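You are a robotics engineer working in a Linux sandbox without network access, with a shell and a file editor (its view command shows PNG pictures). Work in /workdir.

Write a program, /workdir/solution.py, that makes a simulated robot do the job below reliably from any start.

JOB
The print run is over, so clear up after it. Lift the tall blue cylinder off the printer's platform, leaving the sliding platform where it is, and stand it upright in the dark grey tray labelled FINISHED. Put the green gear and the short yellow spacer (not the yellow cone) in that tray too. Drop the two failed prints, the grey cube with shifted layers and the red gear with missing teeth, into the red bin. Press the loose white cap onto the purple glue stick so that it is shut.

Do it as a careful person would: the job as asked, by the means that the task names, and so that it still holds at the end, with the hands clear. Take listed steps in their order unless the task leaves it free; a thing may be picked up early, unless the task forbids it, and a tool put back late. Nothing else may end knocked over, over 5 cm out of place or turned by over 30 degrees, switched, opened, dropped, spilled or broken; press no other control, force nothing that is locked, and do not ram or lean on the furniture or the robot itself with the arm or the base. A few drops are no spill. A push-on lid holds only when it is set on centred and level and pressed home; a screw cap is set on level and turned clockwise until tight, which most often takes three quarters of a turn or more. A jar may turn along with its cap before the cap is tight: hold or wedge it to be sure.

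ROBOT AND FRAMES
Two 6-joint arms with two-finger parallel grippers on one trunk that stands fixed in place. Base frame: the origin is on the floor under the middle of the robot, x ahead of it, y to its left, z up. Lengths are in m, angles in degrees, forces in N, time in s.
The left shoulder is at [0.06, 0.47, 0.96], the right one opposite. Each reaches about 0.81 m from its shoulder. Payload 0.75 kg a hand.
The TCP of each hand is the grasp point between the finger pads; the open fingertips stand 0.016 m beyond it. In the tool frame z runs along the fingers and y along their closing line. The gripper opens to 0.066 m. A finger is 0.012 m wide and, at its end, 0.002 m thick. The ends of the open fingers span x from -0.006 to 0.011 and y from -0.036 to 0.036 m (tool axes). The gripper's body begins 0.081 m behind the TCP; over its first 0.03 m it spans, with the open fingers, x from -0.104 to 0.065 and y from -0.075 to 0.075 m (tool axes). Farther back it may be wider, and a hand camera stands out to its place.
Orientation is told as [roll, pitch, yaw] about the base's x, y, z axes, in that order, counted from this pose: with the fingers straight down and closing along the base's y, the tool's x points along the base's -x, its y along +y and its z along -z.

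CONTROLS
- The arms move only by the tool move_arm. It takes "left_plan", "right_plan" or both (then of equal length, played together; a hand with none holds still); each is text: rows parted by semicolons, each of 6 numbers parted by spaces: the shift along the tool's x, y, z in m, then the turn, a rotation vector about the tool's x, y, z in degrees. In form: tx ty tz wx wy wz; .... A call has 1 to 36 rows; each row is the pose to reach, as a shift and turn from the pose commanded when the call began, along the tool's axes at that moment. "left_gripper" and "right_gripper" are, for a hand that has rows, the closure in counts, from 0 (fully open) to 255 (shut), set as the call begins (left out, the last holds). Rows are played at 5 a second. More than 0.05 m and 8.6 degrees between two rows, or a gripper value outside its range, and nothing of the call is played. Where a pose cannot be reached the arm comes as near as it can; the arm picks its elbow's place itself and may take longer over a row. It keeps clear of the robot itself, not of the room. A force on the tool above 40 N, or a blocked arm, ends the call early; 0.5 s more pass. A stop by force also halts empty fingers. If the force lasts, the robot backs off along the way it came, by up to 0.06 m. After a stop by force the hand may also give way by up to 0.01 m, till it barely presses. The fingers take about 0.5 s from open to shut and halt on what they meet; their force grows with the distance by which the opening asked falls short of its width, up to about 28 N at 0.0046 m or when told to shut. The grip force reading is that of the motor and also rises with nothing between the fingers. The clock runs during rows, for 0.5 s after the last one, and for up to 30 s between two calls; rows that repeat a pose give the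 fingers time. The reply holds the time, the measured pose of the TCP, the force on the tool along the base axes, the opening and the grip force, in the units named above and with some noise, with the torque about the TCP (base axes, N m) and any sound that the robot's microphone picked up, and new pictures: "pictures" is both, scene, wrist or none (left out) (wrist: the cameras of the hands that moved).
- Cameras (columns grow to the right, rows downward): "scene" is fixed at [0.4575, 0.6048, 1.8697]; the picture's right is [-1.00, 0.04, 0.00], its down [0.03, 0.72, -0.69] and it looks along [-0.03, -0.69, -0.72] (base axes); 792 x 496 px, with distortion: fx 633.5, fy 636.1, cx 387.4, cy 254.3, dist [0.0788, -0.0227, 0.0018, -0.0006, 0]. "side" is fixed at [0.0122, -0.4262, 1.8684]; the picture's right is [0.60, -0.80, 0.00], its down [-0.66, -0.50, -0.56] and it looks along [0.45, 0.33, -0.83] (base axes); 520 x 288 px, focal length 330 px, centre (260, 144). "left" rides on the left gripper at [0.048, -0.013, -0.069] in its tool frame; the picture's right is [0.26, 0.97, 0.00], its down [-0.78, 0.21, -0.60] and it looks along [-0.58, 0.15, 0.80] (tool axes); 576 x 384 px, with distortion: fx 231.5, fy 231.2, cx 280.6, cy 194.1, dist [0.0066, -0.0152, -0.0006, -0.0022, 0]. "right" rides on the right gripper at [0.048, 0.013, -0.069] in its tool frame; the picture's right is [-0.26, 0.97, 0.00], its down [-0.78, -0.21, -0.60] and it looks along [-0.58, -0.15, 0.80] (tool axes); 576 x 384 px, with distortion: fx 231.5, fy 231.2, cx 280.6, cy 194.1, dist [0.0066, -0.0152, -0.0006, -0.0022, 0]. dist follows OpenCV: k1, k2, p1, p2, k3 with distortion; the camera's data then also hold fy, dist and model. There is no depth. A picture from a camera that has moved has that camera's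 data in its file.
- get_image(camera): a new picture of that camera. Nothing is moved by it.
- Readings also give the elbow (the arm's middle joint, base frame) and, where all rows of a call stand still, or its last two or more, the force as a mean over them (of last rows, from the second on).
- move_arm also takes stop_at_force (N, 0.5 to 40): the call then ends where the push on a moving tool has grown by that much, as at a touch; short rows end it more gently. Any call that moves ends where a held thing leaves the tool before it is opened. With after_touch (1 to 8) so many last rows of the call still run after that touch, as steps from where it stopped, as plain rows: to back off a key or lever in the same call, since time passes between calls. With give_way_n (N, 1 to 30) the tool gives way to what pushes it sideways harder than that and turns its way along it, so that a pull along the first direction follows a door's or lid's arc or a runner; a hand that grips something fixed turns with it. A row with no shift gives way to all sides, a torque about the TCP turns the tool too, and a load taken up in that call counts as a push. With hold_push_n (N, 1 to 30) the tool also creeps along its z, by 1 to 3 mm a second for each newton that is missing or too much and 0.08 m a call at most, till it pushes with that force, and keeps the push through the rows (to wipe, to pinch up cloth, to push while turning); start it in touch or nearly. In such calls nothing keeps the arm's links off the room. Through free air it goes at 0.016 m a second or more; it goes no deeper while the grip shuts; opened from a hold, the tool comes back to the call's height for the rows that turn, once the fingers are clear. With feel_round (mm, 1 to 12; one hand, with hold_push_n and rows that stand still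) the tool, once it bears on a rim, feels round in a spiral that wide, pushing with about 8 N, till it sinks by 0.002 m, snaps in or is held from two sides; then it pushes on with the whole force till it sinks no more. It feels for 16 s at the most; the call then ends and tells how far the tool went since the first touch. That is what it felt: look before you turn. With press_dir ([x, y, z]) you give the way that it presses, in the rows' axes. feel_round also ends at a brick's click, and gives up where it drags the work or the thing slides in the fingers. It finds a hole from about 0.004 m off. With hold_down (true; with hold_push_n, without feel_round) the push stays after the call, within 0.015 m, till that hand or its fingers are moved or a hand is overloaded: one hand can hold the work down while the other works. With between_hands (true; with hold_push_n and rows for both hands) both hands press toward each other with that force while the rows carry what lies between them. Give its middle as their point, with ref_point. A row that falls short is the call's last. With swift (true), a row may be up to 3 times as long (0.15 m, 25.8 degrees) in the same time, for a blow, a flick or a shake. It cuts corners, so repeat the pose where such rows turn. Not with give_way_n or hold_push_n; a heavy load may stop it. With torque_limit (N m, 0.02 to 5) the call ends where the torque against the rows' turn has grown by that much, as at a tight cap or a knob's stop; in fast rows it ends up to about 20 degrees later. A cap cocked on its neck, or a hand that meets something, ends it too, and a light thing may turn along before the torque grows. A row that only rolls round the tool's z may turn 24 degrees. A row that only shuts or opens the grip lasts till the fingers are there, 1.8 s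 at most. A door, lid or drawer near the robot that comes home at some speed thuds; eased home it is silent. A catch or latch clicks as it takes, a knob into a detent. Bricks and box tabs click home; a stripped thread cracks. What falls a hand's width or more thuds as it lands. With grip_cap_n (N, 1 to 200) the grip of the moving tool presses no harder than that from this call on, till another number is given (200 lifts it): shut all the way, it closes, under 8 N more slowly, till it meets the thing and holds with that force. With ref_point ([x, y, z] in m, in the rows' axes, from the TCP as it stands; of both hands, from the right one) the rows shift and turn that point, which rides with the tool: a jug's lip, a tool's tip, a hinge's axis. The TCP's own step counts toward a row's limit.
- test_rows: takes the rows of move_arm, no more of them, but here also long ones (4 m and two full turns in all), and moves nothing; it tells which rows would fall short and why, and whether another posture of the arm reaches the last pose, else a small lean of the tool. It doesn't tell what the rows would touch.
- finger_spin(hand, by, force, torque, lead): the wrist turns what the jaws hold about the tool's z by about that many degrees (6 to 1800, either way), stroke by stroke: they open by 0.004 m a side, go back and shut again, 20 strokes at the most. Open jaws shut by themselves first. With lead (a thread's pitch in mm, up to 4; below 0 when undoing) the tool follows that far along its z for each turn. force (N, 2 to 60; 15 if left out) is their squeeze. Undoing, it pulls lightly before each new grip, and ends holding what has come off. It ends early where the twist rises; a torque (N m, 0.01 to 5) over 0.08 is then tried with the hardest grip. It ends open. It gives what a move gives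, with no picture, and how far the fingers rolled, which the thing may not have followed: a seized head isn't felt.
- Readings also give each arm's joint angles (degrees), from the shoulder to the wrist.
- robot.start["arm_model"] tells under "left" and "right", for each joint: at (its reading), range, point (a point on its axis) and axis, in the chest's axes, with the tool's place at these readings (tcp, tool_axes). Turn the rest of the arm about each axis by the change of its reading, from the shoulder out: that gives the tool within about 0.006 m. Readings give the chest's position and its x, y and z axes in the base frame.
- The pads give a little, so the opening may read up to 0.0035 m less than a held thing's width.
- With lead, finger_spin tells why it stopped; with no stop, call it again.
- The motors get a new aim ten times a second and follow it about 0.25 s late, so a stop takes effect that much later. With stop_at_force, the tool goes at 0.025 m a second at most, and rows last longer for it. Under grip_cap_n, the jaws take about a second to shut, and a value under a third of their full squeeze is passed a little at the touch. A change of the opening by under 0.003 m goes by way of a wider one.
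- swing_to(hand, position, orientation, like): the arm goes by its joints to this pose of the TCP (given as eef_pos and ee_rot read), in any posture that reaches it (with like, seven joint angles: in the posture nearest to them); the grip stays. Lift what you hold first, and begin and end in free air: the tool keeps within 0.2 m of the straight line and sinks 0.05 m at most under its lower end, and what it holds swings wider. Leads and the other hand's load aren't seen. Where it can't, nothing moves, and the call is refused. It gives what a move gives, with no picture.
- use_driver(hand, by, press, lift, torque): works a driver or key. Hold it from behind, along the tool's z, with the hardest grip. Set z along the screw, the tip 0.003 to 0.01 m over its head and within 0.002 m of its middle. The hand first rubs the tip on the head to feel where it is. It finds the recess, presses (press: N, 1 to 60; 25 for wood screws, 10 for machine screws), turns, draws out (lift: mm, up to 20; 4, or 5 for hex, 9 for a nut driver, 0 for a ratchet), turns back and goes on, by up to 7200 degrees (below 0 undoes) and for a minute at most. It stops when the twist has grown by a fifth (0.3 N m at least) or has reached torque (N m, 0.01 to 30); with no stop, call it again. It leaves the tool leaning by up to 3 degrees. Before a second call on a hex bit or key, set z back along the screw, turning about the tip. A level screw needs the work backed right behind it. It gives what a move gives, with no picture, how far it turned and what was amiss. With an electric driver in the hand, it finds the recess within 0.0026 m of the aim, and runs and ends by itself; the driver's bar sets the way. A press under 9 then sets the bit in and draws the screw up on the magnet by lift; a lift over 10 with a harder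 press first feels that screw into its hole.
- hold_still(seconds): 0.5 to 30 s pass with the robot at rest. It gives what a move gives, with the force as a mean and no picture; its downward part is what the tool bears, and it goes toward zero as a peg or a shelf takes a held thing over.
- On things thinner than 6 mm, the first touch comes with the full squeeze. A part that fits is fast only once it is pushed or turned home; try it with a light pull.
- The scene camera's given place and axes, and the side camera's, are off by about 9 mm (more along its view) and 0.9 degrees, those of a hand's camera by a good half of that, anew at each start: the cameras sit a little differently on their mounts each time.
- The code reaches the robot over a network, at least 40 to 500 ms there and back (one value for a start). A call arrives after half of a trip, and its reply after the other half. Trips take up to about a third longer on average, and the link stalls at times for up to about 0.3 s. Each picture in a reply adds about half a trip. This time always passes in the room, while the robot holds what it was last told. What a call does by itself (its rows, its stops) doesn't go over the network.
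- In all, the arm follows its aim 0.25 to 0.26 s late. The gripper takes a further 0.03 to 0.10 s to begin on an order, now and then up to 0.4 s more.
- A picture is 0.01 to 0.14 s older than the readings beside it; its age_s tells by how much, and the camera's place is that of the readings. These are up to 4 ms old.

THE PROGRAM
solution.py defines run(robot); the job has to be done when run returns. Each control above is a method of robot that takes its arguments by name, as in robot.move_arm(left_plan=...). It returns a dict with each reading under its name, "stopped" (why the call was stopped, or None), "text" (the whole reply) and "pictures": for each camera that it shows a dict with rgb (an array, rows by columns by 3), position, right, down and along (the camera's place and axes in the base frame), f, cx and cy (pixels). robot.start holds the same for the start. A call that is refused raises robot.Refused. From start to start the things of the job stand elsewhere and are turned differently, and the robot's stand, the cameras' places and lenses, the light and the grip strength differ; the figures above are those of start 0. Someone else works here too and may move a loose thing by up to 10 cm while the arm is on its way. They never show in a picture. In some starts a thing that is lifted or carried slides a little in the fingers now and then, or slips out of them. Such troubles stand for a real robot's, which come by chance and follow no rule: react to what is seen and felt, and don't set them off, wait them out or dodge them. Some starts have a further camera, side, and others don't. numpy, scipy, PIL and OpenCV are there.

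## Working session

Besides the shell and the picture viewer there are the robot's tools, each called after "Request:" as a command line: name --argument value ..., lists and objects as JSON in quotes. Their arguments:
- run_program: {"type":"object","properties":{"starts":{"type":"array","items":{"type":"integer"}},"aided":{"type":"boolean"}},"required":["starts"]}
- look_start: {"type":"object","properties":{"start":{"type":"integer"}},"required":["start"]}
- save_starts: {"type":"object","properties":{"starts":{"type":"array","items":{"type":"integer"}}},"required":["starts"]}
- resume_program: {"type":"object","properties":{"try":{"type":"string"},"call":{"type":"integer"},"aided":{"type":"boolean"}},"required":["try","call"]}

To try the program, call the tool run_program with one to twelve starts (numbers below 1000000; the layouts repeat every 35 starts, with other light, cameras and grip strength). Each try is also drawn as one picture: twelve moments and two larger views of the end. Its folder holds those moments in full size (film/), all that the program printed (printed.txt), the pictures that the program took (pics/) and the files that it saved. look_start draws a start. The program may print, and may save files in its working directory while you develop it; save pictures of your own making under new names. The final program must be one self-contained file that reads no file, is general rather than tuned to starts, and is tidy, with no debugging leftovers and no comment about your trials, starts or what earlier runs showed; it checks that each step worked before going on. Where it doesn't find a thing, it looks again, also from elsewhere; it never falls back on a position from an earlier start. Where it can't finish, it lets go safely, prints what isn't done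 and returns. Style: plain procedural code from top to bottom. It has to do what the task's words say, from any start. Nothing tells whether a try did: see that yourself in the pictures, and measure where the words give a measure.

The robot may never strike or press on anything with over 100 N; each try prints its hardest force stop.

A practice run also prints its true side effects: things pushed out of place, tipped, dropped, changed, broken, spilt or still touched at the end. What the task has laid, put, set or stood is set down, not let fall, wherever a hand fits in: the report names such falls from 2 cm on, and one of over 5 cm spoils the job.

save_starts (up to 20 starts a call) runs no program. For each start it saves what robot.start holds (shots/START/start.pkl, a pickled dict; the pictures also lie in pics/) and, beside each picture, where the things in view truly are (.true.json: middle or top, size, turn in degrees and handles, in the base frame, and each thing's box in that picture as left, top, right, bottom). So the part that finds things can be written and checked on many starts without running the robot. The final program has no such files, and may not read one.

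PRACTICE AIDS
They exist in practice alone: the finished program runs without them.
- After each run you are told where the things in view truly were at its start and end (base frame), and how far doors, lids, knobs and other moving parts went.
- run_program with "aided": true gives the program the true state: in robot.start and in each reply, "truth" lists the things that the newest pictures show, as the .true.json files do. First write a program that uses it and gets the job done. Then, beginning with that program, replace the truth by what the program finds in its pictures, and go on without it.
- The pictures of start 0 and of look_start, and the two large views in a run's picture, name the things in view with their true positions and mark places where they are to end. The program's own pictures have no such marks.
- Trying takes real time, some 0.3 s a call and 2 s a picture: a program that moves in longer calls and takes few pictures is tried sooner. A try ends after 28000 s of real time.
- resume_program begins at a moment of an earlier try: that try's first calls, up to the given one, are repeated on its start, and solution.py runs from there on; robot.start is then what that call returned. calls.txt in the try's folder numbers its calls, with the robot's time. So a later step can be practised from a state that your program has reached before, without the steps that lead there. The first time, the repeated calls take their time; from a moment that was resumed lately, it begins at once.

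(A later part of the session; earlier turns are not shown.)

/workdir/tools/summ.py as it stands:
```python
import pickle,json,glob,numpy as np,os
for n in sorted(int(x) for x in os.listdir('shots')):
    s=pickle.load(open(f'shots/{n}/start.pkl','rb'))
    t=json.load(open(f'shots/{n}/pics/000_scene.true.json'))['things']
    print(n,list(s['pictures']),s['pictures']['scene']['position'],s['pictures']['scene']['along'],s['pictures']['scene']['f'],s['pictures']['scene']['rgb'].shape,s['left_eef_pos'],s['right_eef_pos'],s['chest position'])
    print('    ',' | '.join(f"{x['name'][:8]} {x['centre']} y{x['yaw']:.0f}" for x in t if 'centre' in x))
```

```bash
cd /workdir; sed -i "s/y{x\['yaw'\]:.0f}/y{x.get('yaw',-999):.0f}/" tools/summ.py; python3 tools/summ.py; cat shots/1/pics/000_scene.true.json
```

```text
0 ['scene', 'right', 'left', 'side'] [0.4575 0.6048 1.8697] [-0.0273 -0.6924 -0.721 ] 633.5 (496, 792, 3) [0.3006, 0.4705, 1.1579] [0.3008, -0.4697, 1.1586] [-0.0001, -0.0, 0.96]
     cylinder [0.719, -0.282, 1.113] y90 | cube wit [0.386, -0.101, 0.952] y-23 | reject b [0.58, -0.04, 1.002] y90 | gear wit [0.435, -0.042, 0.948] y90 | gear [0.386, -0.316, 0.948] y121 | spacer [0.402, -0.407, 0.952] y166 | glue sti [0.392, 0.155, 0.982] y34 | finished [0.56, -0.3, 0.957] y90 | cone [0.683, 0.535, 0.971] y136
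1 ['scene', 'right', 'left', 'side'] [0.2899 0.7329 2.1883] [ 0.0253 -0.5723 -0.8197] 665.6 (496, 792, 3) [0.3007, 0.4699, 1.1577] [0.3003, -0.4703, 1.1582] [0.0, -0.0, 0.9599]
     cylinder [0.619, -0.182, 1.113] y90 | cube wit [0.271, -0.093, 0.952] y-144 | reject b [0.48, 0.06, 1.002] y90 | gear wit [0.281, 0.094, 0.948] y-134 | gear [0.342, -0.143, 0.948] y-11 | spacer [0.278, -0.287, 0.952] y-51 | glue sti [0.515, 0.289, 0.982] y-106 | bench sc [0.564, 0.39, 0.959] y-999 | glue sti [0.34, 0.16, 0.954] y90 | finished [0.46, -0.2, 0.957] y90 | cone [0.583, 0.635, 0.971] y136 | bench sc [0.65, 0.445, 0.949] y-90 | gear [0.645, 0.635, 0.952] y162 | sample t [0.615, 0.685, 0.955] y87 | star kno [0.583, 0.735, 0.958] y116
2 ['scene', 'right', 'left', 'side'] [-0.2339 -0.4293  1.626 ] [ 0.706   0.4469 -0.5494] 600.5 (496, 792, 3) [0.3006, 0.4703, 1.1581] [0.3002, -0.4701, 1.1586] [-0.0, 0.0, 0.96]
     cylinder [0.719, -0.282, 1.113] y90 | cube wit [0.407, -0.204, 0.952] y-147 | reject b [0.58, -0.04, 1.002] y90 | gear wit [0.399, -0.036, 0.948] y-124 | gear [0.408, -0.305, 0.948] y93 | spacer [0.4, -0.39, 0.952] y-13 | glue sti [0.545, 0.247, 0.982] y82 | finished [0.56, -0.3, 0.957] y90 | cone [0.683, 0.535, 0.971] y136
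3 ['scene', 'right', 'left', 'side'] [0.4317 0.7328 1.7263] [-0.0542 -0.8196 -0.5704] 665.6 (496, 792, 3) [0.3008, 0.4698, 1.1583] [0.3007, -0.4697, 1.1584] [0.0, 0.0, 0.9599]
     cylinder [0.669, -0.282, 1.113] y90 | cube wit [0.366, -0.152, 0.952] y74 | reject b [0.53, -0.04, 1.002] y90 | gear wit [0.353, -0.015, 0.948] y169 | gear [0.4, -0.236, 0.948] y-93 | spacer [0.372, -0.384, 0.952] y-140 | glue sti [0.59, 0.107, 0.982] y14 | finished [0.51, -0.3, 0.957] y90 | cone [0.633, 0.535, 0.971] y136 | star kno [0.633, 0.635, 0.958] y116 | sample t [0.665, 0.585, 0.955] y87 | print pl [0.689, -0.282, 1.036] y-999 | gear [0.695, 0.535, 0.952] y162
4 ['scene', 'right', 'left', 'side'] [ 0.6372 -0.5927  1.8011] [-0.3169  0.5719 -0.7566] 599.2 (496, 792, 3) [0.3002, 0.4704, 1.1576] [0.3004, -0.47, 1.1582] [0.0, 0.0001, 0.9599]
     cylinder [0.619, -0.082, 1.113] y90 | cube wit [0.321, 0.09, 0.952] y108 | reject b [0.48, 0.16, 1.002] y90 | gear wit [0.314, 0.174, 0.948] y-176 | gear [0.325, -0.02, 0.948] y-116 | spacer [0.321, -0.184, 0.952] y144 | glue sti [0.571, 0.351, 0.982] y24 | glue sti [0.34, 0.26, 0.954] y90 | bench sc [0.564, 0.49, 0.959] y-999 | cube wit [0.446, 0.184, 0.956] y-179 | bench sc [0.65, 0.545, 0.949] y-90 | cone [0.583, 0.735, 0.971] y136 | gear wit [0.52, 0.151, 0.952] y-96
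5 ['scene', 'right', 'left', 'side'] [ 0.3779 -0.5537  1.9074] [ 0.0956  0.5193 -0.8492] 503.8 (496, 792, 3) [0.3004, 0.4701, 1.1581] [0.3005, -0.4701, 1.1582] [0.0003, -0.0001, 0.96]
     cylinder [0.719, -0.182, 1.113] y90 | cube wit [0.426, -0.104, 0.952] y-159 | reject b [0.58, 0.06, 1.002] y90 | gear wit [0.411, 0.072, 0.948] y-42 | gear [0.447, -0.168, 0.948] y-6 | spacer [0.389, -0.359, 0.952] y-3 | glue sti [0.611, 0.29, 0.982] y128 | glue sti [0.44, 0.16, 0.954] y90 | bench sc [0.664, 0.39, 0.959] y-999 | finished [0.56, -0.2, 0.957] y90
6 ['scene', 'right', 'left', 'side'] [-0.285  -0.4248  1.6118] [ 0.7085  0.4609 -0.5344] 593.2 (496, 792, 3) [0.3004, 0.4694, 1.1579] [0.3005, -0.4702, 1.1587] [0.0001, -0.0001, 0.9603]
     cylinder [0.669, -0.232, 1.113] y90 | cube wit [0.352, -0.152, 0.952] y106 | reject b [0.53, 0.01, 1.002] y90 | gear wit [0.339, 0.031, 0.948] y-128 | gear [0.352, -0.257, 0.948] y-84 | spacer [0.33, -0.342, 0.952] y77 | glue sti [0.598, 0.241, 0.982] y-38 | finished [0.51, -0.25, 0.957] y90 | bench sc [0.614, 0.34, 0.959] y-999 | cone [0.633, 0.585, 0.971] y136 | glue sti [0.39, 0.11, 0.954] y90 | star kno [0.633, 0.685, 0.958] y116
7 ['scene', 'right', 'left', 'side'] [-0.1627 -0.6602  2.1152] [ 0.3607  0.4951 -0.7904] 665.6 (496, 792, 3) [0.3, 0.4698, 1.1581] [0.3006, -0.4703, 1.1584] [-0.0001, 0.0001, 0.9601]
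     cylinder [0.619, -0.082, 1.113] y90 | cube wit [0.422, 0.037, 0.952] y-139 | reject b [0.48, 0.16, 1.002] y90 | gear wit [0.275, 0.205, 0.948] y-150 | gear [0.339, -0.102, 0.948] y-49 | spacer [0.264, -0.273, 0.952] y79 | glue sti [0.428, 0.314, 0.982] y-131 | glue sti [0.34, 0.26, 0.954] y90 | bench sc [0.564, 0.49, 0.959] y-999 | cube wit [0.446, 0.184, 0.956] y-179 | bench sc [0.65, 0.545, 0.949] y-90 | cone [0.583, 0.735, 0.971] y136 | gear wit [0.52, 0.151, 0.952] y-96
8 ['scene', 'right', 'left', 'side'] [ 0.2698 -0.7071  1.7308] [ 0.142   0.7351 -0.6629] 665.6 (496, 792, 3) [0.3003, 0.4696, 1.1585] [0.3003, -0.4702, 1.1584] [0.0001, -0.0001, 0.9598]
     cylinder [0.669, -0.132, 1.113] y90 | cube wit [0.394, -0.099, 0.952] y3 | reject b [0.53, 0.11, 1.002] y90 | gear wit [0.344, 0.127, 0.948] y149 | gear [0.325, -0.041, 0.948] y110 | spacer [0.33, -0.127, 0.952] y-91 | glue sti [0.387, 0.295, 0.982] y-3 | glue sti [0.39, 0.21, 0.954] y90 | bench sc [0.614, 0.44, 0.959] y-999 | finished [0.51, -0.15, 0.957] y90 | cone [0.633, 0.685, 0.971] y136
9 ['scene', 'right', 'left', 'side'] [0.3568 0.5948 1.8723] [ 0.0577 -0.6348 -0.7705] 558.1 (496, 792, 3) [0.3005, 0.4699, 1.1583] [0.3001, -0.4705, 1.1585] [0.0, -0.0001, 0.9599]
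     cylinder [0.719, -0.182, 1.113] y90 | cube wit [0.446, -0.112, 0.952] y121 | reject b [0.58, 0.06, 1.002] y90 | gear wit [0.396, 0.089, 0.948] y-53 | gear [0.368, -0.064, 0.948] y-1 | spacer [0.379, -0.289, 0.952] y86 | glue sti [0.478, 0.274, 0.982] y94 | glue sti [0.44, 0.16, 0.954] y90 | bench sc [0.664, 0.39, 0.959] y-999 | finished [0.56, -0.2, 0.957] y90
10 ['scene', 'right', 'left', 'side'] [-0.022   0.914   1.9296] [ 0.3083 -0.722  -0.6195] 642.1 (496, 792, 3) [0.3, 0.4705, 1.1581] [0.3003, -0.4703, 1.1581] [0.0001, -0.0001, 0.96]
     cylinder [0.719, -0.282, 1.113] y90 | cube wit [0.458, -0.151, 0.952] y-178 | reject b [0.58, -0.04, 1.002] y90 | gear wit [0.391, -0.078, 0.948] y96 | gear [0.375, -0.179, 0.948] y93 | spacer [0.408, -0.37, 0.952] y-144 | glue sti [0.656, 0.079, 0.982] y-130 | finished [0.56, -0.3, 0.957] y90 | cone [0.683, 0.535, 0.971] y136
11 ['scene', 'right', 'left', 'side'] [ 0.2839 -0.6571  1.9083] [ 0.1763  0.5002 -0.8478] 456.0 (496, 792, 3) [0.3005, 0.4701, 1.1583] [0.3006, -0.4701, 1.1584] [-0.0, 0.0, 0.96]
     cylinder [0.669, -0.332, 1.113] y90 | cube wit [0.361, -0.258, 0.952] y20 | reject b [0.53, -0.09, 1.002] y90 | gear wit [0.35, -0.107, 0.948] y45 | gear [0.434, -0.255, 0.948] y-139 | spacer [0.356, -0.512, 0.952] y-75 | glue sti [0.374, 0.118, 0.982] y6 | finished [0.497, -0.412, 0.957] y-89 | cone [0.633, 0.485, 0.971] y136 | star kno [0.633, 0.585, 0.958] y116 | sample t [0.665, 0.535, 0.955] y87 | print pl [0.689, -0.332, 1.036] y-999 | bench sc [0.614, 0.24, 0.959] y-999 | gear [0.695, 0.485, 0.952] y162
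12 ['scene', 'right', 'left', 'side'] [ 0.3619 -0.7147  1.729 ] [ 0.0336  0.7413 -0.6704] 665.6 (496, 792, 3) [0.3004, 0.4704, 1.1583] [0.3003, -0.4701, 1.1582] [-0.0, -0.0, 0.96]
     cylinder [0.669, -0.132, 1.113] y90 | cube wit [0.36, -0.001, 0.952] y-63 | reject b [0.53, 0.11, 1.002] y90 | gear wit [0.344, 0.113, 0.948] y6 | gear [0.322, -0.155, 0.948] y-87 | spacer [0.343, -0.218, 0.952] y-164 | glue sti [0.449, 0.287, 0.982] y13 | glue sti [0.39, 0.21, 0.954] y90 | bench sc [0.614, 0.44, 0.959] y-999 | finished [0.51, -0.15, 0.957] y90 | cone [0.633, 0.685, 0.971] y136
13 ['scene', 'right', 'left', 'side'] [-0.2738 -0.6442  2.0155] [ 0.5166  0.4767 -0.7113] 665.6 (496, 792, 3) [0.3004, 0.4702, 1.1583] [0.3005, -0.4696, 1.1581] [0.0, -0.0, 0.9599]
     cylinder [0.669, -0.232, 1.113] y90 | cube wit [0.383, -0.137, 0.952] y-146 | reject b [0.53, 0.01, 1.002] y90 | gear wit [0.345, -0.023, 0.948] y143 | gear [0.379, -0.232, 0.948] y-3 | spacer [0.388, -0.3, 0.952] y72 | glue sti [0.454, 0.209, 0.982] y-168 | finished [0.51, -0.25, 0.957] y90 | bench sc [0.614, 0.34, 0.959] y-999 | cone [0.633, 0.585, 0.971] y136 | glue sti [0.39, 0.11, 0.954] y90 | star kno [0.633, 0.685, 0.958] y116
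14 ['scene', 'right', 'left', 'side'] [ 0.6416 -0.7371  1.6608] [-0.2485  0.6803 -0.6895] 536.5 (496, 792, 3) [0.3005, 0.4701, 1.158] [0.3005, -0.4703, 1.1584] [-0.0001, -0.0001, 0.96]
     cylinder [0.669, -0.232, 1.113] y90 | cube wit [0.395, -0.132, 0.952] y66 | reject b [0.53, 0.01, 1.002] y90 | gear wit [0.341, 0.035, 0.948] y-85 | gear [0.363, -0.206, 0.948] y10 | spacer [0.471, -0.399, 0.952] y114 | glue sti [0.389, 0.164, 0.982] y130 | finished [0.51, -0.25, 0.957] y90 | bench sc [0.614, 0.34, 0.959] y-999 | cone [0.633, 0.585, 0.971] y136 | glue sti [0.39, 0.11, 0.954] y90 | star kno [0.633, 0.685, 0.958] y116
15 ['scene', 'right', 'left', 'side'] [0.575  0.7285 2.2386] [-0.1588 -0.616  -0.7716] 665.6 (496, 792, 3) [0.3005, 0.4697, 1.1579] [0.3008, -0.4704, 1.1581] [0.0, -0.0, 0.9602]
     cylinder [0.619, -0.332, 1.113] y90 | cube wit [0.287, -0.234, 0.952] y-38 | reject b [0.48, -0.09, 1.002] y90 | gear wit [0.277, -0.114, 0.948] y-133 | gear [0.297, -0.394, 0.948] y-38 | spacer [0.376, -0.536, 0.952] y-163 | glue sti [0.36, 0.129, 0.982] y-63 | finished [0.453, -0.384, 0.957] y93 | cone [0.583, 0.485, 0.971] y136 | star kno [0.583, 0.585, 0.958] y116 | print pl [0.639, -0.332, 1.036] y-999 | sample t [0.615, 0.535, 0.955] y87 | gear [0.645, 0.485, 0.952] y162 | bench sc [0.564, 0.24, 0.959] y-999 | test cub [0.645, 0.585, 0.956] y163
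16 ['scene', 'right', 'left', 'side'] [ 0.5141 -0.6215  1.8019] [-0.1753  0.5961 -0.7835] 495.0 (496, 792, 3) [0.3008, 0.4702, 1.1578] [0.3005, -0.4703, 1.1586] [-0.0001, -0.0002, 0.9599]
     cylinder [0.619, -0.182, 1.113] y90 | cube wit [0.283, -0.036, 0.952] y140 | reject b [0.48, 0.06, 1.002] y90 | gear wit [0.307, 0.099, 0.948] y-88 | gear [0.28, -0.173, 0.948] y3 | spacer [0.391, -0.369, 0.952] y89 | glue sti [0.287, 0.202, 0.982] y-152 | bench sc [0.564, 0.39, 0.959] y-999 | glue sti [0.34, 0.16, 0.954] y90 | finished [0.46, -0.2, 0.957] y90 | cone [0.583, 0.635, 0.971] y136 | bench sc [0.65, 0.445, 0.949] y-90 | gear [0.645, 0.635, 0.952] y162 | sample t [0.615, 0.685, 0.955] y87 | star kno [0.583, 0.735, 0.958] y116
17 ['scene', 'right', 'left', 'side'] [0.149  0.9531 2.0447] [ 0.1671 -0.7184 -0.6752] 611.2 (496, 792, 3) [0.3004, 0.4704, 1.1582] [0.3005, -0.4701, 1.158] [-0.0001, 0.0, 0.9601]
     cylinder [0.719, -0.382, 1.113] y90 | cube wit [0.393, -0.307, 0.952] y83 | reject b [0.58, -0.14, 1.002] y90 | gear wit [0.399, -0.166, 0.948] y130 | gear [0.382, -0.39, 0.948] y145 | spacer [0.376, -0.473, 0.952] y46 | glue sti [0.605, 0.127, 0.982] y141 | finished [0.56, -0.4, 0.957] y90 | cone [0.683, 0.435, 0.971] y136 | star kno [0.683, 0.535, 0.958] y116
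18 ['scene', 'right', 'left', 'side'] [0.7619 0.4301 1.9274] [-0.37   -0.5281 -0.7643] 665.6 (496, 792, 3) [0.3005, 0.4695, 1.1583] [0.3004, -0.4697, 1.1588] [0.0001, -0.0001, 0.9601]
     cylinder [0.619, -0.332, 1.113] y90 | cube wit [0.292, -0.216, 0.952] y-166 | reject b [0.48, -0.09, 1.002] y90 | gear wit [0.283, -0.1, 0.948] y97 | gear [0.272, -0.335, 0.948] y89 | spacer [0.392, -0.513, 0.952] y-160 | glue sti [0.496, 0.075, 0.982] y50 | finished [0.46, -0.35, 0.957] y90 | cone [0.583, 0.485, 0.971] y136 | star kno [0.583, 0.585, 0.958] y116 | sample t [0.615, 0.535, 0.955] y87 | print pl [0.639, -0.332, 1.036] y-999 | gear [0.645, 0.485, 0.952] y162 | test cub [0.645, 0.585, 0.956] y163 | bench sc [0.65, 0.295, 0.949] y-90
19 ['scene', 'right', 'left', 'side'] [-0.1996 -0.5953  2.0947] [ 0.4848  0.4369 -0.7576] 665.6 (496, 792, 3) [0.3005, 0.4697, 1.1583] [0.301, -0.4702, 1.1586] [0.0001, 0.0001, 0.96]
     cylinder [0.719, -0.182, 1.113] y90 | cube wit [0.557, -0.053, 0.952] y115 | reject b [0.58, 0.06, 1.002] y90 | gear wit [0.478, -0.074, 0.948] y-171 | gear [0.394, -0.137, 0.948] y86 | spacer [0.408, -0.323, 0.952] y-62 | glue sti [0.541, 0.264, 0.982] y62 | finished [0.523, -0.236, 0.957] y-95 | glue sti [0.44, 0.16, 0.954] y90 | bench sc [0.664, 0.39, 0.959] y-999
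20 ['scene', 'right', 'left', 'side'] [0.1784 0.5066 1.9   ] [ 0.2381 -0.6134 -0.753 ] 630.3 (496, 792, 3) [0.3007, 0.4698, 1.1582] [0.3001, -0.4701, 1.1586] [0.0001, -0.0001, 0.96]
     cylinder [0.719, -0.182, 1.113] y90 | cube wit [0.424, -0.006, 0.952] y149 | reject b [0.58, 0.06, 1.002] y90 | gear wit [0.377, 0.069, 0.948] y74 | gear [0.375, -0.193, 0.948] y13 | spacer [0.397, -0.378, 0.952] y152 | glue sti [0.62, 0.209, 0.982] y-171 | glue sti [0.44, 0.16, 0.954] y90 | finished [0.531, -0.2, 0.957] y86 | bench sc [0.664, 0.39, 0.959] y-999
21 ['scene', 'right', 'left', 'side'] [0.4246 0.5487 1.8956] [-0.0423 -0.6452 -0.7628] 665.6 (496, 792, 3) [0.3007, 0.4704, 1.1578] [0.3002, -0.4699, 1.1585] [0.0001, -0.0001, 0.9599]
     cylinder [0.669, -0.232, 1.113] y90 | cube wit [0.31, -0.137, 0.952] y-84 | reject b [0.53, 0.01, 1.002] y90 | gear wit [0.32, 0.038, 0.948] y82 | gear [0.375, -0.259, 0.948] y2 | spacer [0.353, -0.193, 0.952] y55 | glue sti [0.516, 0.124, 0.982] y-29 | finished [0.51, -0.25, 0.957] y90 | bench sc [0.614, 0.34, 0.959] y-999 | cone [0.633, 0.585, 0.971] y136 | glue sti [0.39, 0.11, 0.954] y90 | star kno [0.633, 0.685, 0.958] y116
22 ['scene', 'right', 'left', 'side'] [0.3827 0.5551 1.8929] [ 0.013  -0.5578 -0.8299] 520.2 (496, 792, 3) [0.3003, 0.4701, 1.1582] [0.3005, -0.4699, 1.1584] [-0.0001, -0.0002, 0.96]
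     cylinder [0.669, -0.132, 1.113] y90 | cube wit [0.388, -0.013, 0.952] y-82 | reject b [0.53, 0.11, 1.002] y90 | gear wit [0.365, 0.129, 0.948] y82 | gear [0.357, -0.135, 0.948] y-4 | spacer [0.396, -0.315, 0.952] y40 | glue sti [0.44, 0.33, 0.982] y133 | glue sti [0.39, 0.21, 0.954] y90 | bench sc [0.614, 0.44, 0.959] y-999 | finished [0.495, -0.162, 0.957] y-87 | cube wit [0.496, 0.134, 0.956] y-179 | cone [0.633, 0.685, 0.971] y136
23 ['scene', 'right', 'left', 'side'] [0.5774 0.6563 1.7824] [-0.1712 -0.6639 -0.7279] 497.8 (496, 792, 3) [0.3005, 0.4703, 1.1578] [0.3003, -0.4701, 1.1584] [-0.0001, 0.0001, 0.9599]
     cylinder [0.669, -0.232, 1.113] y90 | cube wit [0.37, -0.092, 0.952] y90 | reject b [0.53, 0.01, 1.002] y90 | gear wit [0.33, 0.002, 0.948] y30 | gear [0.358, -0.201, 0.948] y26 | spacer [0.39, -0.381, 0.952] y-180 | glue sti [0.429, 0.313, 0.982] y-130 | finished [0.498, -0.222, 0.957] y-90 | bench sc [0.614, 0.34, 0.959] y-999 | cone [0.633, 0.585, 0.971] y136 | glue sti [0.39, 0.11, 0.954] y90 | star kno [0.633, 0.685, 0.958] y116
24 ['scene', 'right', 'left', 'side'] [-0.273  -0.3961  1.7043] [ 0.6933  0.3808 -0.6118] 629.9 (496, 792, 3) [0.3007, 0.4698, 1.1581] [0.3003, -0.4702, 1.1586] [-0.0, -0.0002, 0.9602]
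     cylinder [0.669, -0.332, 1.113] y90 | cube wit [0.375, -0.21, 0.952] y-166 | reject b [0.53, -0.09, 1.002] y90 | gear wit [0.346, -0.115, 0.948] y47 | gear [0.35, -0.342, 0.948] y-161 | spacer [0.372, -0.435, 0.952] y162 | glue sti [0.466, 0.07, 0.982] y-98 | finished [0.51, -0.35, 0.957] y90 | cone [0.633, 0.485, 0.971] y136 | star kno [0.633, 0.585, 0.958] y116 | sample t [0.665, 0.535, 0.955] y87 | print pl [0.689, -0.332, 1.036] y-999 | bench sc [0.614, 0.24, 0.959] y-999 | gear [0.695, 0.485, 0.952] y162
25 ['scene', 'right', 'left', 'side'] [ 0.4453 -1.2152  1.8018] [-0.0173  0.7887 -0.6146] 665.6 (496, 792, 3) [0.3, 0.4698, 1.1581] [0.3009, -0.4704, 1.1577] [-0.0001, -0.0, 0.9599]
     cylinder [0.669, -0.382, 1.113] y90 | cube wit [0.348, -0.271, 0.952] y37 | reject b [0.53, -0.14, 1.002] y90 | gear wit [0.352, -0.183, 0.948] y-5 | gear [0.373, -0.35, 0.948] y24 | spacer [0.375, -0.529, 0.952] y153 | glue sti [0.559, 0.028, 0.982] y118 | finished [0.51, -0.4, 0.957] y90 | cone [0.633, 0.435, 0.971] y136 | star kno [0.633, 0.535, 0.958] y116 | print pl [0.689, -0.382, 1.036] y-999 | sample t [0.665, 0.485, 0.955] y87 | gear [0.695, 0.435, 0.952] y162 | test cub [0.695, 0.535, 0.956] y163
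26 ['scene', 'right', 'left', 'side'] [-0.2703 -0.2321  1.9088] [ 0.5978  0.1955 -0.7774] 611.5 (496, 792, 3) [0.3002, 0.4705, 1.1577] [0.3003, -0.4698, 1.1581] [-0.0001, 0.0001, 0.9599]
     cylinder [0.619, -0.382, 1.113] y90 | cube wit [0.271, -0.221, 0.952] y27 | reject b [0.48, -0.14, 1.002] y90 | gear wit [0.305, -0.15, 0.948] y54 | gear [0.313, -0.344, 0.948] y-84 | spacer [0.269, -0.458, 0.952] y101 | glue sti [0.472, 0.134, 0.982] y46 | finished [0.46, -0.4, 0.957] y90 | cone [0.583, 0.435, 0.971] y136 | star kno [0.583, 0.535, 0.958] y116 | print pl [0.639, -0.382, 1.036] y-999 | sample t [0.615, 0.485, 0.955] y87 | gear [0.645, 0.435, 0.952] y162 | test cub [0.645, 0.535, 0.956] y163 | cube wit [0.446, -0.116, 0.956] y-179
27 ['scene', 'right', 'left', 'side'] [-0.5854  1.0456  2.0544] [ 0.5619 -0.6329 -0.5326] 665.6 (496, 792, 3) [0.3002, 0.4705, 1.1583] [0.3005, -0.4698, 1.158] [-0.0, 0.0001, 0.9602]
     cylinder [0.619, -0.182, 1.113] y90 | cube wit [0.429, -0.071, 0.952] y139 | reject b [0.48, 0.06, 1.002] y90 | gear wit [0.302, 0.035, 0.948] y-34 | gear [0.292, -0.116, 0.948] y-149 | spacer [0.315, -0.203, 0.952] y26 | glue sti [0.406, 0.371, 0.982] y127 | finished [0.434, -0.26, 0.957] y-92 | bench sc [0.564, 0.39, 0.959] y-999 | glue sti [0.34, 0.16, 0.954] y90 | cone [0.583, 0.635, 0.971] y136 | bench sc [0.65, 0.445, 0.949] y-90 | gear [0.645, 0.635, 0.952] y162 | sample t [0.615, 0.685, 0.955] y87 | star kno [0.583, 0.735, 0.958] y116
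28 ['scene', 'right', 'left', 'side'] [0.2756 0.7312 1.7618] [ 0.0916 -0.8097 -0.5797] 656.8 (496, 792, 3) [0.3004, 0.4702, 1.158] [0.3004, -0.4706, 1.1581] [0.0001, -0.0, 0.96]
     cylinder [0.669, -0.332, 1.113] y90 | cube wit [0.369, -0.169, 0.952] y-15 | reject b [0.53, -0.09, 1.002] y90 | gear wit [0.36, -0.068, 0.948] y-7 | gear [0.362, -0.321, 0.948] y112 | spacer [0.338, -0.48, 0.952] y103 | glue sti [0.478, 0.129, 0.982] y-29 | finished [0.51, -0.35, 0.957] y90 | cone [0.633, 0.485, 0.971] y136 | star kno [0.633, 0.585, 0.958] y116 | sample t [0.665, 0.535, 0.955] y87 | print pl [0.689, -0.332, 1.036] y-999 | gear [0.695, 0.485, 0.952] y162
29 ['scene', 'right', 'left', 'side'] [0.7252 0.4754 1.9389] [-0.2969 -0.5766 -0.7612] 665.6 (496, 792, 3) [0.3002, 0.4701, 1.1578] [0.3003, -0.4703, 1.1579] [-0.0002, -0.0001, 0.9601]
     cylinder [0.669, -0.332, 1.113] y90 | cube wit [0.331, -0.144, 0.952] y-90 | reject b [0.53, -0.09, 1.002] y90 | gear wit [0.329, -0.058, 0.948] y-80 | gear [0.323, -0.237, 0.948] y5 | spacer [0.364, -0.365, 0.952] y-35 | glue sti [0.509, 0.029, 0.982] y-116 | finished [0.51, -0.35, 0.957] y90 | cone [0.633, 0.485, 0.971] y136 | star kno [0.633, 0.585, 0.958] y116 | sample t [0.665, 0.535, 0.955] y87 | print pl [0.689, -0.332, 1.036] y-999 | gear [0.695, 0.485, 0.952] y162
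30 ['scene', 'right', 'left', 'side'] [-0.1197 -0.4808  1.7806] [ 0.467   0.4609 -0.7546] 513.8 (496, 792, 3) [0.3006, 0.4697, 1.1578] [0.3005, -0.4701, 1.1586] [0.0001, 0.0001, 0.9599]
     cylinder [0.619, -0.182, 1.113] y90 | cube wit [0.36, -0.111, 0.952] y172 | reject b [0.48, 0.06, 1.002] y90 | gear wit [0.281, 0.047, 0.948] y-46 | gear [0.297, -0.089, 0.948] y2 | spacer [0.293, -0.373, 0.952] y-28 | glue sti [0.447, 0.331, 0.982] y-22 | bench sc [0.564, 0.39, 0.959] y-999 | glue sti [0.34, 0.16, 0.954] y90 | finished [0.46, -0.2, 0.957] y90 | cone [0.583, 0.635, 0.971] y136 | bench sc [0.65, 0.445, 0.949] y-90 | gear [0.645, 0.635, 0.952] y162 | sample t [0.615, 0.685, 0.955] y87 | star kno [0.583, 0.735, 0.958] y116
31 ['scene', 'right', 'left', 'side'] [-0.1322 -0.4279  1.77  ] [ 0.5604  0.4348 -0.7049] 615.7 (496, 792, 3) [0.3001, 0.4707, 1.158] [0.3005, -0.4704, 1.1585] [-0.0001, 0.0, 0.96]
     cylinder [0.669, -0.232, 1.113] y90 | cube wit [0.339, -0.104, 0.952] y154 | reject b [0.53, 0.01, 1.002] y90 | gear wit [0.351, -0.007, 0.948] y-31 | gear [0.363, -0.188, 0.948] y-134 | spacer [0.339, -0.293, 0.952] y-44 | glue sti [0.533, 0.212, 0.982] y73 | finished [0.51, -0.25, 0.957] y90 | bench sc [0.614, 0.34, 0.959] y-999 | cone [0.633, 0.585, 0.971] y136 | glue sti [0.39, 0.11, 0.954] y90 | star kno [0.633, 0.685, 0.958] y116
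32 ['scene', 'right', 'left', 'side'] [0.2695 0.7046 1.7895] [ 0.0784 -0.7699 -0.6333] 579.1 (496, 792, 3) [0.3008, 0.4696, 1.1581] [0.3003, -0.4701, 1.1581] [0.0, 0.0, 0.9602]
     cylinder [0.669, -0.332, 1.113] y90 | cube wit [0.32, -0.197, 0.952] y-141 | reject b [0.53, -0.09, 1.002] y90 | gear wit [0.364, -0.069, 0.948] y91 | gear [0.324, -0.302, 0.948] y169 | spacer [0.373, -0.474, 0.952] y91 | glue sti [0.439, 0.203, 0.982] y115 | finished [0.51, -0.35, 0.957] y90 | cone [0.633, 0.485, 0.971] y136 | star kno [0.633, 0.585, 0.958] y116 | sample t [0.665, 0.535, 0.955] y87 | print pl [0.689, -0.332, 1.036] y-999 | bench sc [0.614, 0.24, 0.959] y-999 | gear [0.695, 0.485, 0.952] y162
33 ['scene', 'right', 'left', 'side'] [ 0.0084 -0.5471  1.7878] [ 0.4007  0.5595 -0.7256] 627.4 (496, 792, 3) [0.3003, 0.4698, 1.1582] [0.3006, -0.4705, 1.1584] [0.0, 0.0001, 0.96]
     cylinder [0.669, -0.132, 1.113] y90 | cube wit [0.351, 0.033, 0.952] y69 | reject b [0.53, 0.11, 1.002] y90 | gear wit [0.326, 0.189, 0.948] y107 | gear [0.338, -0.16, 0.948] y102 | spacer [0.38, -0.286, 0.952] y151 | glue sti [0.401, 0.264, 0.982] y170 | glue sti [0.39, 0.21, 0.954] y90 | bench sc [0.614, 0.44, 0.959] y-999 | finished [0.51, -0.15, 0.957] y90 | cube wit [0.496, 0.134, 0.956] y-179 | cone [0.633, 0.685, 0.971] y136
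34 ['scene', 'right', 'left', 'side'] [0.4839 0.6748 1.7796] [-0.1067 -0.7506 -0.6521] 665.6 (496, 792, 3) [0.3004, 0.4701, 1.1584] [0.3004, -0.4702, 1.1584] [0.0, 0.0, 0.9601]
     cylinder [0.669, -0.232, 1.113] y90 | cube wit [0.347, 0.025, 0.952] y-126 | reject b [0.53, 0.01, 1.002] y90 | gear wit [0.325, 0.131, 0.948] y79 | gear [0.373, -0.206, 0.948] y-152 | spacer [0.371, -0.332, 0.952] y146 | glue sti [0.435, 0.115, 0.982] y-77 | finished [0.51, -0.25, 0.957] y90 | bench sc [0.614, 0.34, 0.959] y-999 | cone [0.633, 0.585, 0.971] y136 | glue sti [0.39, 0.11, 0.954] y90 | star kno [0.633, 0.685, 0.958] y116
35 ['scene', 'right', 'left', 'side'] [-0.2737 -0.3792  1.6133] [ 0.7562  0.3914 -0.5243] 610.7 (496, 792, 3) [0.3004, 0.4703, 1.1581] [0.3008, -0.4697, 1.1584] [-0.0001, 0.0002, 0.9599]
     cylinder [0.719, -0.282, 1.113] y90 | cube wit [0.386, -0.101, 0.952] y-23 | reject b [0.58, -0.04, 1.002] y90 | gear wit [0.435, -0.042, 0.948] y90 | gear [0.386, -0.316, 0.948] y121 | spacer [0.402, -0.407, 0.952] y166 | glue sti [0.392, 0.155, 0.982] y34 | finished [0.56, -0.3, 0.957] y90 | cone [0.683, 0.535, 0.971] y136
36 ['scene', 'right', 'left', 'side'] [ 0.6674 -0.5839  1.7762] [-0.3881  0.5188 -0.7617] 561.9 (496, 792, 3) [0.3004, 0.4697, 1.1579] [0.3002, -0.4703, 1.1581] [0.0002, -0.0002, 0.96]
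     cylinder [0.619, -0.182, 1.113] y90 | cube wit [0.271, -0.093, 0.952] y-144 | reject b [0.48, 0.06, 1.002] y90 | gear wit [0.281, 0.094, 0.948] y-134 | gear [0.342, -0.143, 0.948] y-11 | spacer [0.278, -0.287, 0.952] y-51 | glue sti [0.515, 0.289, 0.982] y-106 | bench sc [0.564, 0.39, 0.959] y-999 | glue sti [0.34, 0.16, 0.954] y90 | finished [0.46, -0.2, 0.957] y90 | cone [0.583, 0.635, 0.971] y136 | bench sc [0.65, 0.445, 0.949] y-90 | gear [0.645, 0.635, 0.952] y162 | sample t [0.615, 0.685, 0.955] y87 | star kno [0.583, 0.735, 0.958] y116
37 ['scene', 'right', 'left', 'side'] [ 0.5515 -0.699   1.7775] [-0.1141  0.6076 -0.786 ] 568.6 (496, 792, 3) [0.3006, 0.4703, 1.1579] [0.3002, -0.4701, 1.1585] [0.0001, -0.0, 0.96]
     cylinder [0.719, -0.282, 1.113] y90 | cube wit [0.407, -0.204, 0.952] y-147 | reject b [0.58, -0.04, 1.002] y90 | gear wit [0.399, -0.036, 0.948] y-124 | gear [0.408, -0.305, 0.948] y93 | spacer [0.4, -0.39, 0.952] y-13 | glue sti [0.545, 0.247, 0.982] y82 | finished [0.56, -0.3, 0.957] y90 | cone [0.683, 0.535, 0.971] y136
38 ['scene', 'right', 'left', 'side'] [-0.2911 -0.5834  2.0483] [ 0.5252  0.4185 -0.741 ] 665.6 (496, 792, 3) [0.3005, 0.4699, 1.1582] [0.3006, -0.4697, 1.1581] [0.0002, -0.0001, 0.96]
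     cylinder [0.669, -0.282, 1.113] y90 | cube wit [0.366, -0.152, 0.952] y74 | reject b [0.53, -0.04, 1.002] y90 | gear wit [0.353, -0.015, 0.948] y169 | gear [0.4, -0.236, 0.948] y-93 | spacer [0.372, -0.384, 0.952] y-140 | glue sti [0.59, 0.107, 0.982] y14 | finished [0.51, -0.3, 0.957] y90 | cone [0.633, 0.535, 0.971] y136 | bench sc [0.614, 0.29, 0.959] y-999 | star kno [0.633, 0.635, 0.958] y116 | sample t [0.665, 0.585, 0.955] y87 | print pl [0.689, -0.282, 1.036] y-999 | gear [0.695, 0.535, 0.952] y162
39 ['scene', 'right', 'left', 'side'] [-0.242   0.4747  2.1652] [ 0.4892 -0.3798 -0.7852] 665.6 (496, 792, 3) [0.3003, 0.4703, 1.1575] [0.3006, -0.4701, 1.1583] [-0.0, -0.0001, 0.9599]
     cylinder [0.619, -0.082, 1.113] y90 | cube wit [0.321, 0.09, 0.952] y108 | reject b [0.48, 0.16, 1.002] y90 | gear wit [0.314, 0.174, 0.948] y-176 | gear [0.325, -0.02, 0.948] y-116 | spacer [0.321, -0.184, 0.952] y144 | glue sti [0.571, 0.351, 0.982] y24 | glue sti [0.34, 0.26, 0.954] y90 | bench sc [0.564, 0.49, 0.959] y-999 | cube wit [0.446, 0.184, 0.956] y-179 | bench sc [0.65, 0.545, 0.949] y-90 | cone [0.583, 0.735, 0.971] y136 | gear wit [0.52, 0.151, 0.952] y-96
{"time_s": 0.0, "things": [{"name": "cylinder", "centre": [0.619, -0.182, 1.113], "size": [0.063, 0.063, 0.138], "yaw": 90.0, "tilt": 0, "foot_top_z": [1.044, 1.182], "box": [244, 165, 276, 223]}, {"name": "finished tray", "top": [0.46, -0.2, 0.944], "size": [0.184, 0.124], "yaw": 90.0}, {"name": "cube with shifted layers", "centre": [0.271, -0.093, 0.952], "size": [0.033, 0.027, 0.025], "yaw": -144.0, "tilt": 0, "foot_top_z": [0.94, 0.965], "box": [408, 265, 426, 285]}, {"name": "reject bin", "centre": [0.48, 0.06, 1.002], "size": [0.15, 0.235, 0.125], "yaw": 90.0, "tilt": 0, "foot_top_z": [0.94, 1.065], "handles":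 [[0.594, 0.06, 1.005]], "box": [245, 270, 373, 368]}, {"name": "gear with missing teeth", "centre": [0.281, 0.094, 0.948], "size": [0.055, 0.055, 0.016], "yaw": -134.0, "tilt": 0, "foot_top_z": [0.94, 0.956], "box": [396, 339, 423, 365]}, {"name": "gear", "centre": [0.342, -0.143, 0.948], "size": [0.054, 0.053, 0.016], "yaw": -11.0, "tilt": 0, "foot_top_z": [0.94, 0.956], "box": [374, 245, 399, 269]}, {"name": "spacer", "centre": [0.278, -0.287, 0.952], "size": [0.034, 0.032, 0.024], "yaw": -51.0, "tilt": 0, "foot_top_z": [0.94, 0.964], "box": [409, 199, 423, 216]}, {"name": "glue stick", "centre": [0.515, 0.289, 0.982], "size": [0.027, 0.027, 0.085], "yaw": -106.0, "tilt": 0, "foot_top_z": [0.94, 1.025], "box": [272, 419, 291, 447]}, {"name": "bench scale tare button", "centre": [0.564, 0.39, 0.959], "handles": [[0.564, 0.39, 0.961]], "moves": "slides", "axis": [0.0, 0.0, -1.0], "now": -0.0, "shut_open": [0.0, 0.002], "box": [242, 485, 253, 496]}, {"name": "glue stick cap", "centre": [0.34, 0.16, 0.954], "size": [0.028, 0.028, 0.028], "yaw": 90.0, "tilt": 0, "foot_top_z": [0.94, 0.968], "box": [373, 369, 387, 388]}, {"name": "finished tray", "centre": [0.46, -0.2, 0.957], "size": [0.2, 0.14, 0.035], "yaw": 90.0, "tilt": 0, "foot_top_z": [0.94, 0.975], "box": [302, 194, 370, 272]}, {"name": "cone", "centre": [0.583, 0.635, 0.971], "size": [0.044, 0.044, 0.055], "yaw": 136.0, "tilt": 0, "foot_top_z": [0.944, 0.999]}, {"name": "bench scale", "centre": [0.65, 0.445, 0.949], "size": [0.17, 0.22, 0.018], "yaw": -90.0, "tilt": 0, "foot_top_z": [0.94, 0.958], "box": [132, 469, 262, 513]}, {"name": "gear", "centre": [0.645, 0.635, 0.952], "size": [0.054, 0.053, 0.016], "yaw": 162.0, "tilt": 0, "foot_top_z": [0.944, 0.96]}, {"name": "sample tray", "centre": [0.615, 0.685, 0.955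], "size": [0.22, 0.15, 0.03], "yaw": 87.0, "tilt": 0, "foot_top_z": [0.94, 0.97]}, {"name": "star knob", "centre": [0.583, 0.735, 0.958], "size": [0.041, 0.041, 0.028], "yaw": 116.0, "tilt": 0, "foot_top_z": [0.944, 0.972]}]}
```

```bash
cd /workdir; cat > tools/mont.py <<'E'
import sys,cv2,numpy as np
out=sys.argv[1]; cols=int(sys.argv[2]); sc=float(sys.argv[3]); fs=sys.argv[4:]
ims=[cv2.imread(f) for f in fs]
h=max(i.shape[0] for i in ims); w=max(i.shape[1] for i in ims)
h=int(h*sc); w=int(w*sc)
rows=(len(ims)+cols-1)//cols
M=np.zeros((rows*h,cols*w,3),np.uint8)
for k,(i,f) in enumerate(zip(ims,fs)):
    i=cv2.resize(i,None,fx=sc,fy=sc,interpolation=cv2.INTER_AREA if sc<1 else cv2.INTER_CUBIC)[:h,:w]
    lab='/'.join(f.split('/')[-3:]).replace('pics/','').replace('.png','')
    cv2.putText(i,lab,(3,12),0,0.4,(0,255,255),1)
    M[k//cols*h:k//cols*h+i.shape[0],k%cols*w:k%cols*w+i.shape[1]]=i
cv2.imwrite(out,M)
E
python3 tools/mont.py view/a.png 2 1 shots/{1,2,3,4,5,7}/pics/000_scene.png; python3 tools/mont.py view/b.png 3 1 shots/{1,2,3,4,5,7,10,11,27}/pics/000_side.png
```

```text
(no output)
```

View /workdir/view/a.png

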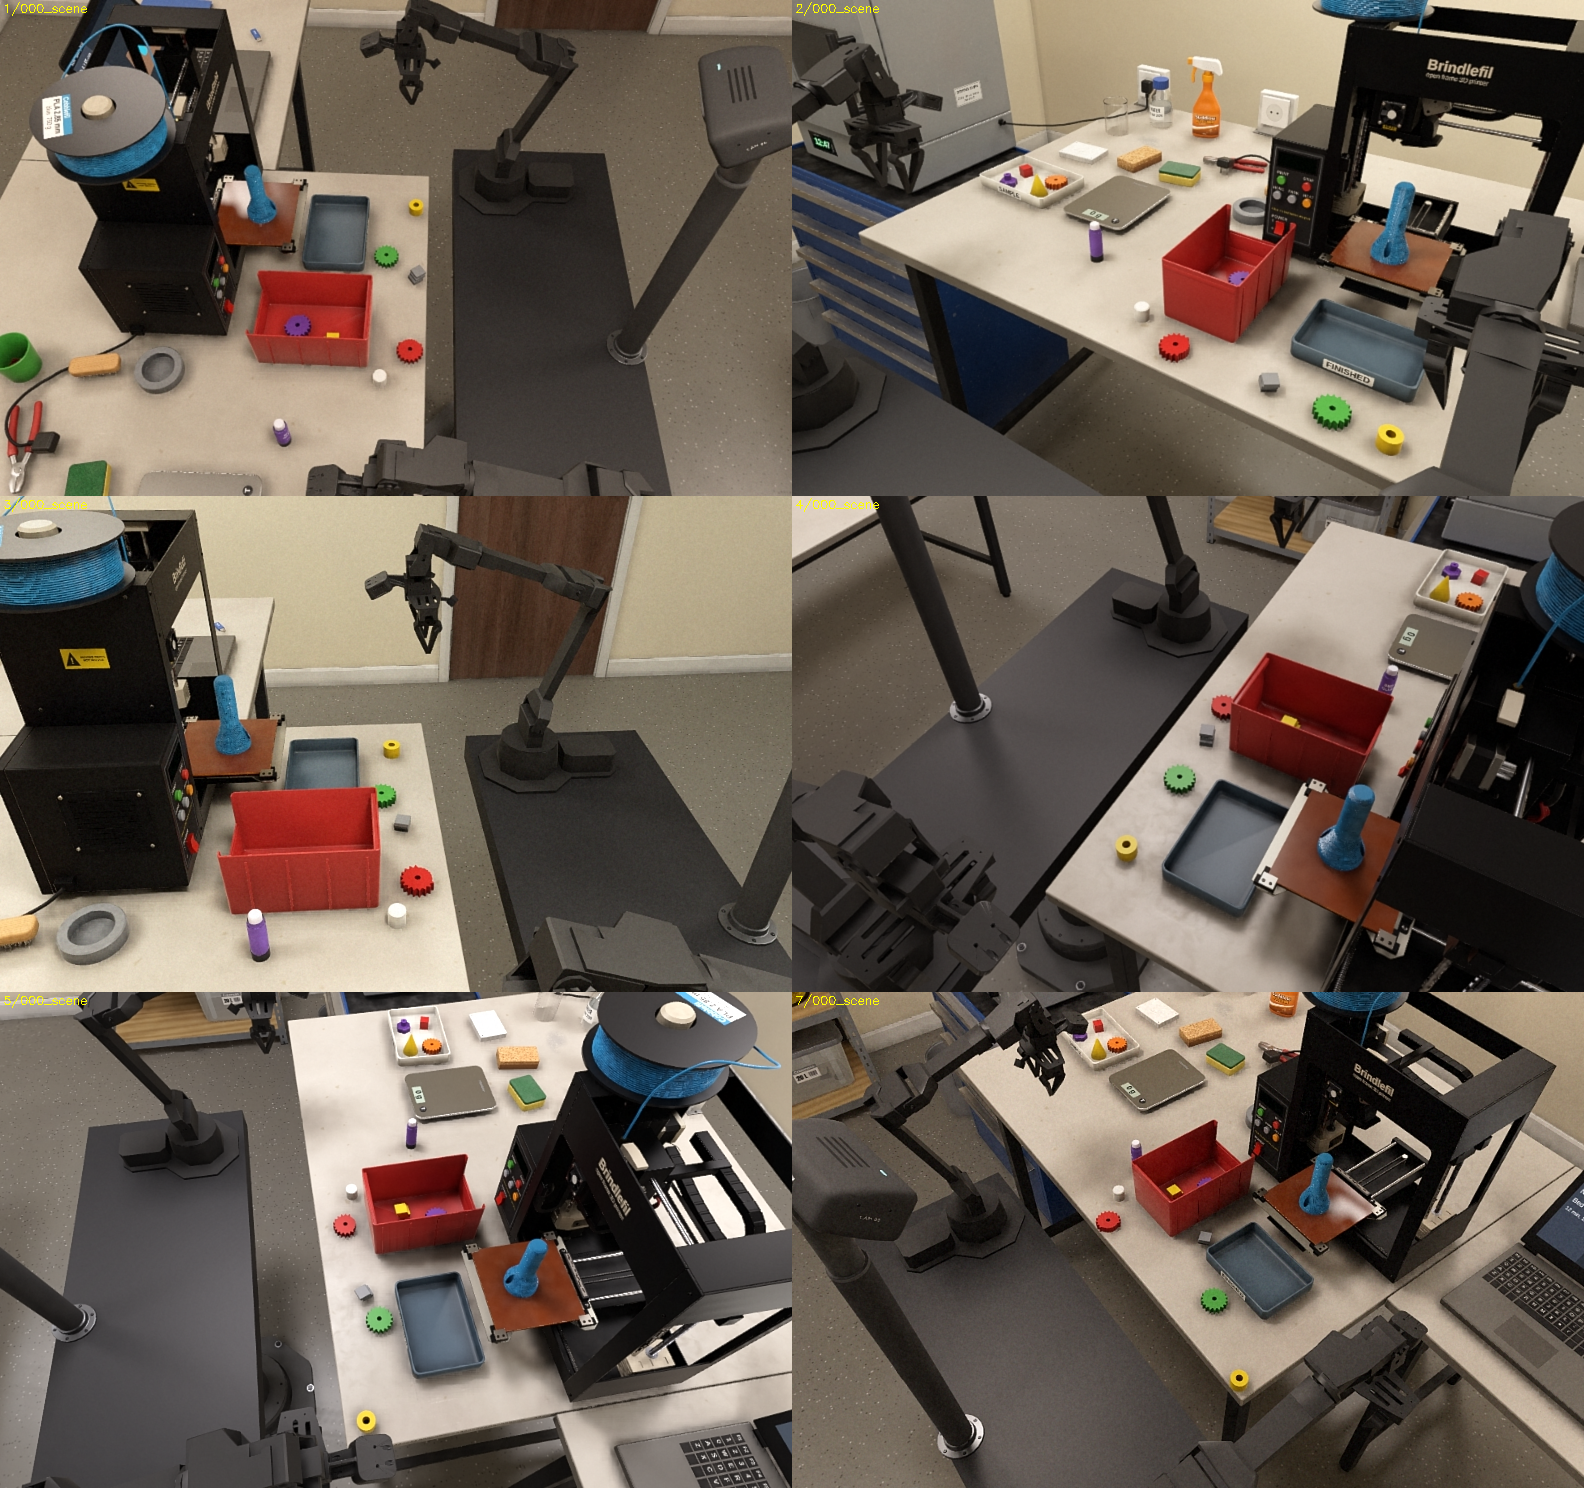

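View /workdir/view/b.png

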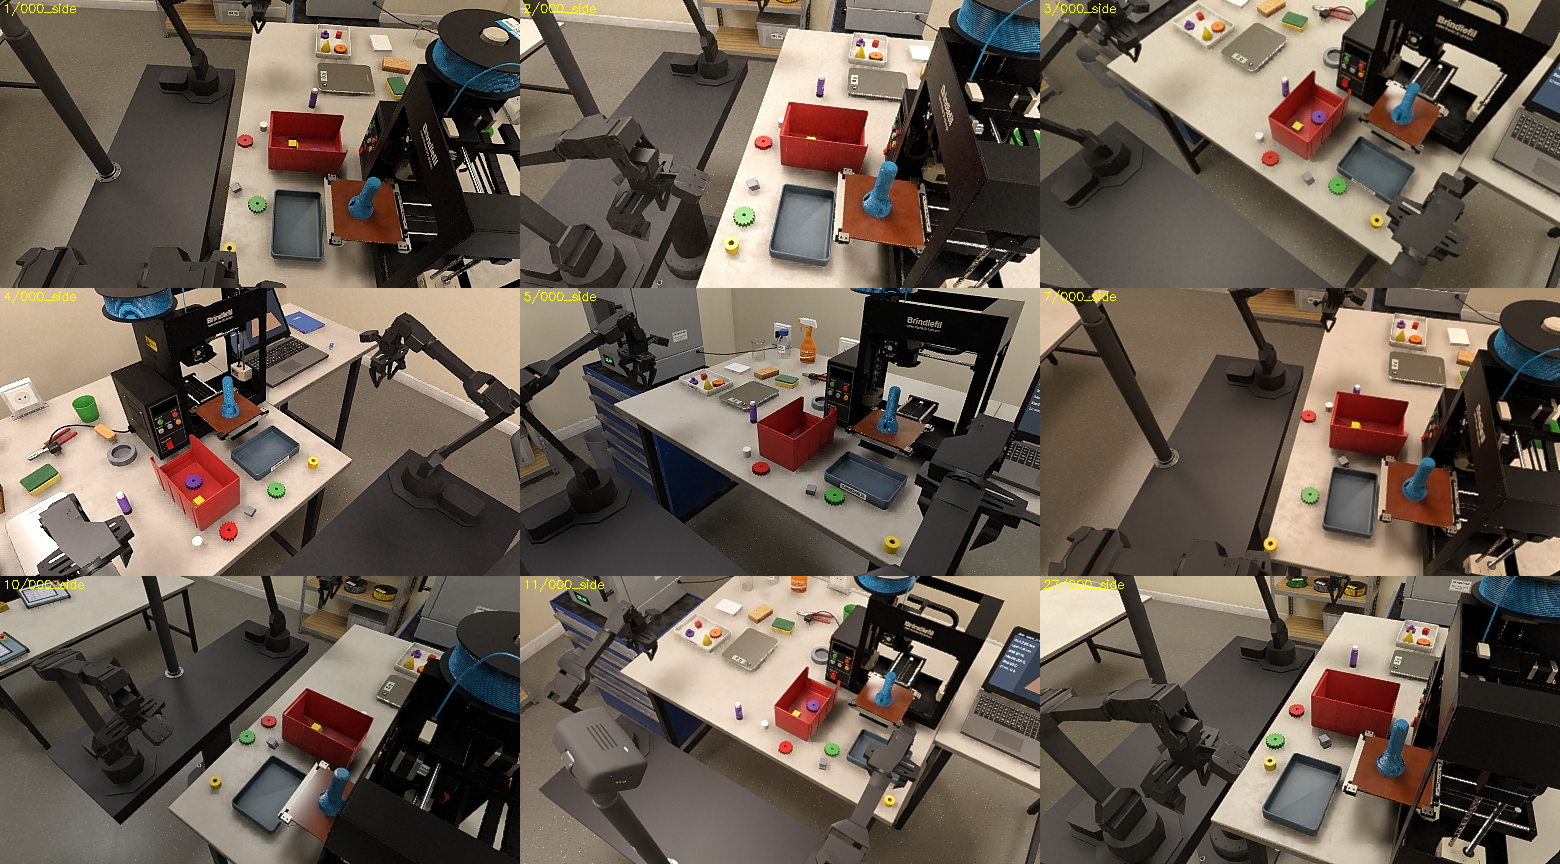

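```bash
cd /workdir; python3 tools/mont.py view/a.png 3 0.9 shots/{0,11,15,17,25,26}/pics/000_right.png shots/{4,7,27}/pics/000_left.png; python3 - <<'E'
import cv2
i=cv2.imread('shots/2/pics/000_scene.png')
cv2.imwrite('view/b.png',cv2.resize(i[150:480,270:720],None,fx=3,fy=3,interpolation=cv2.INTER_CUBIC))
E
```

```text
(no output)
```

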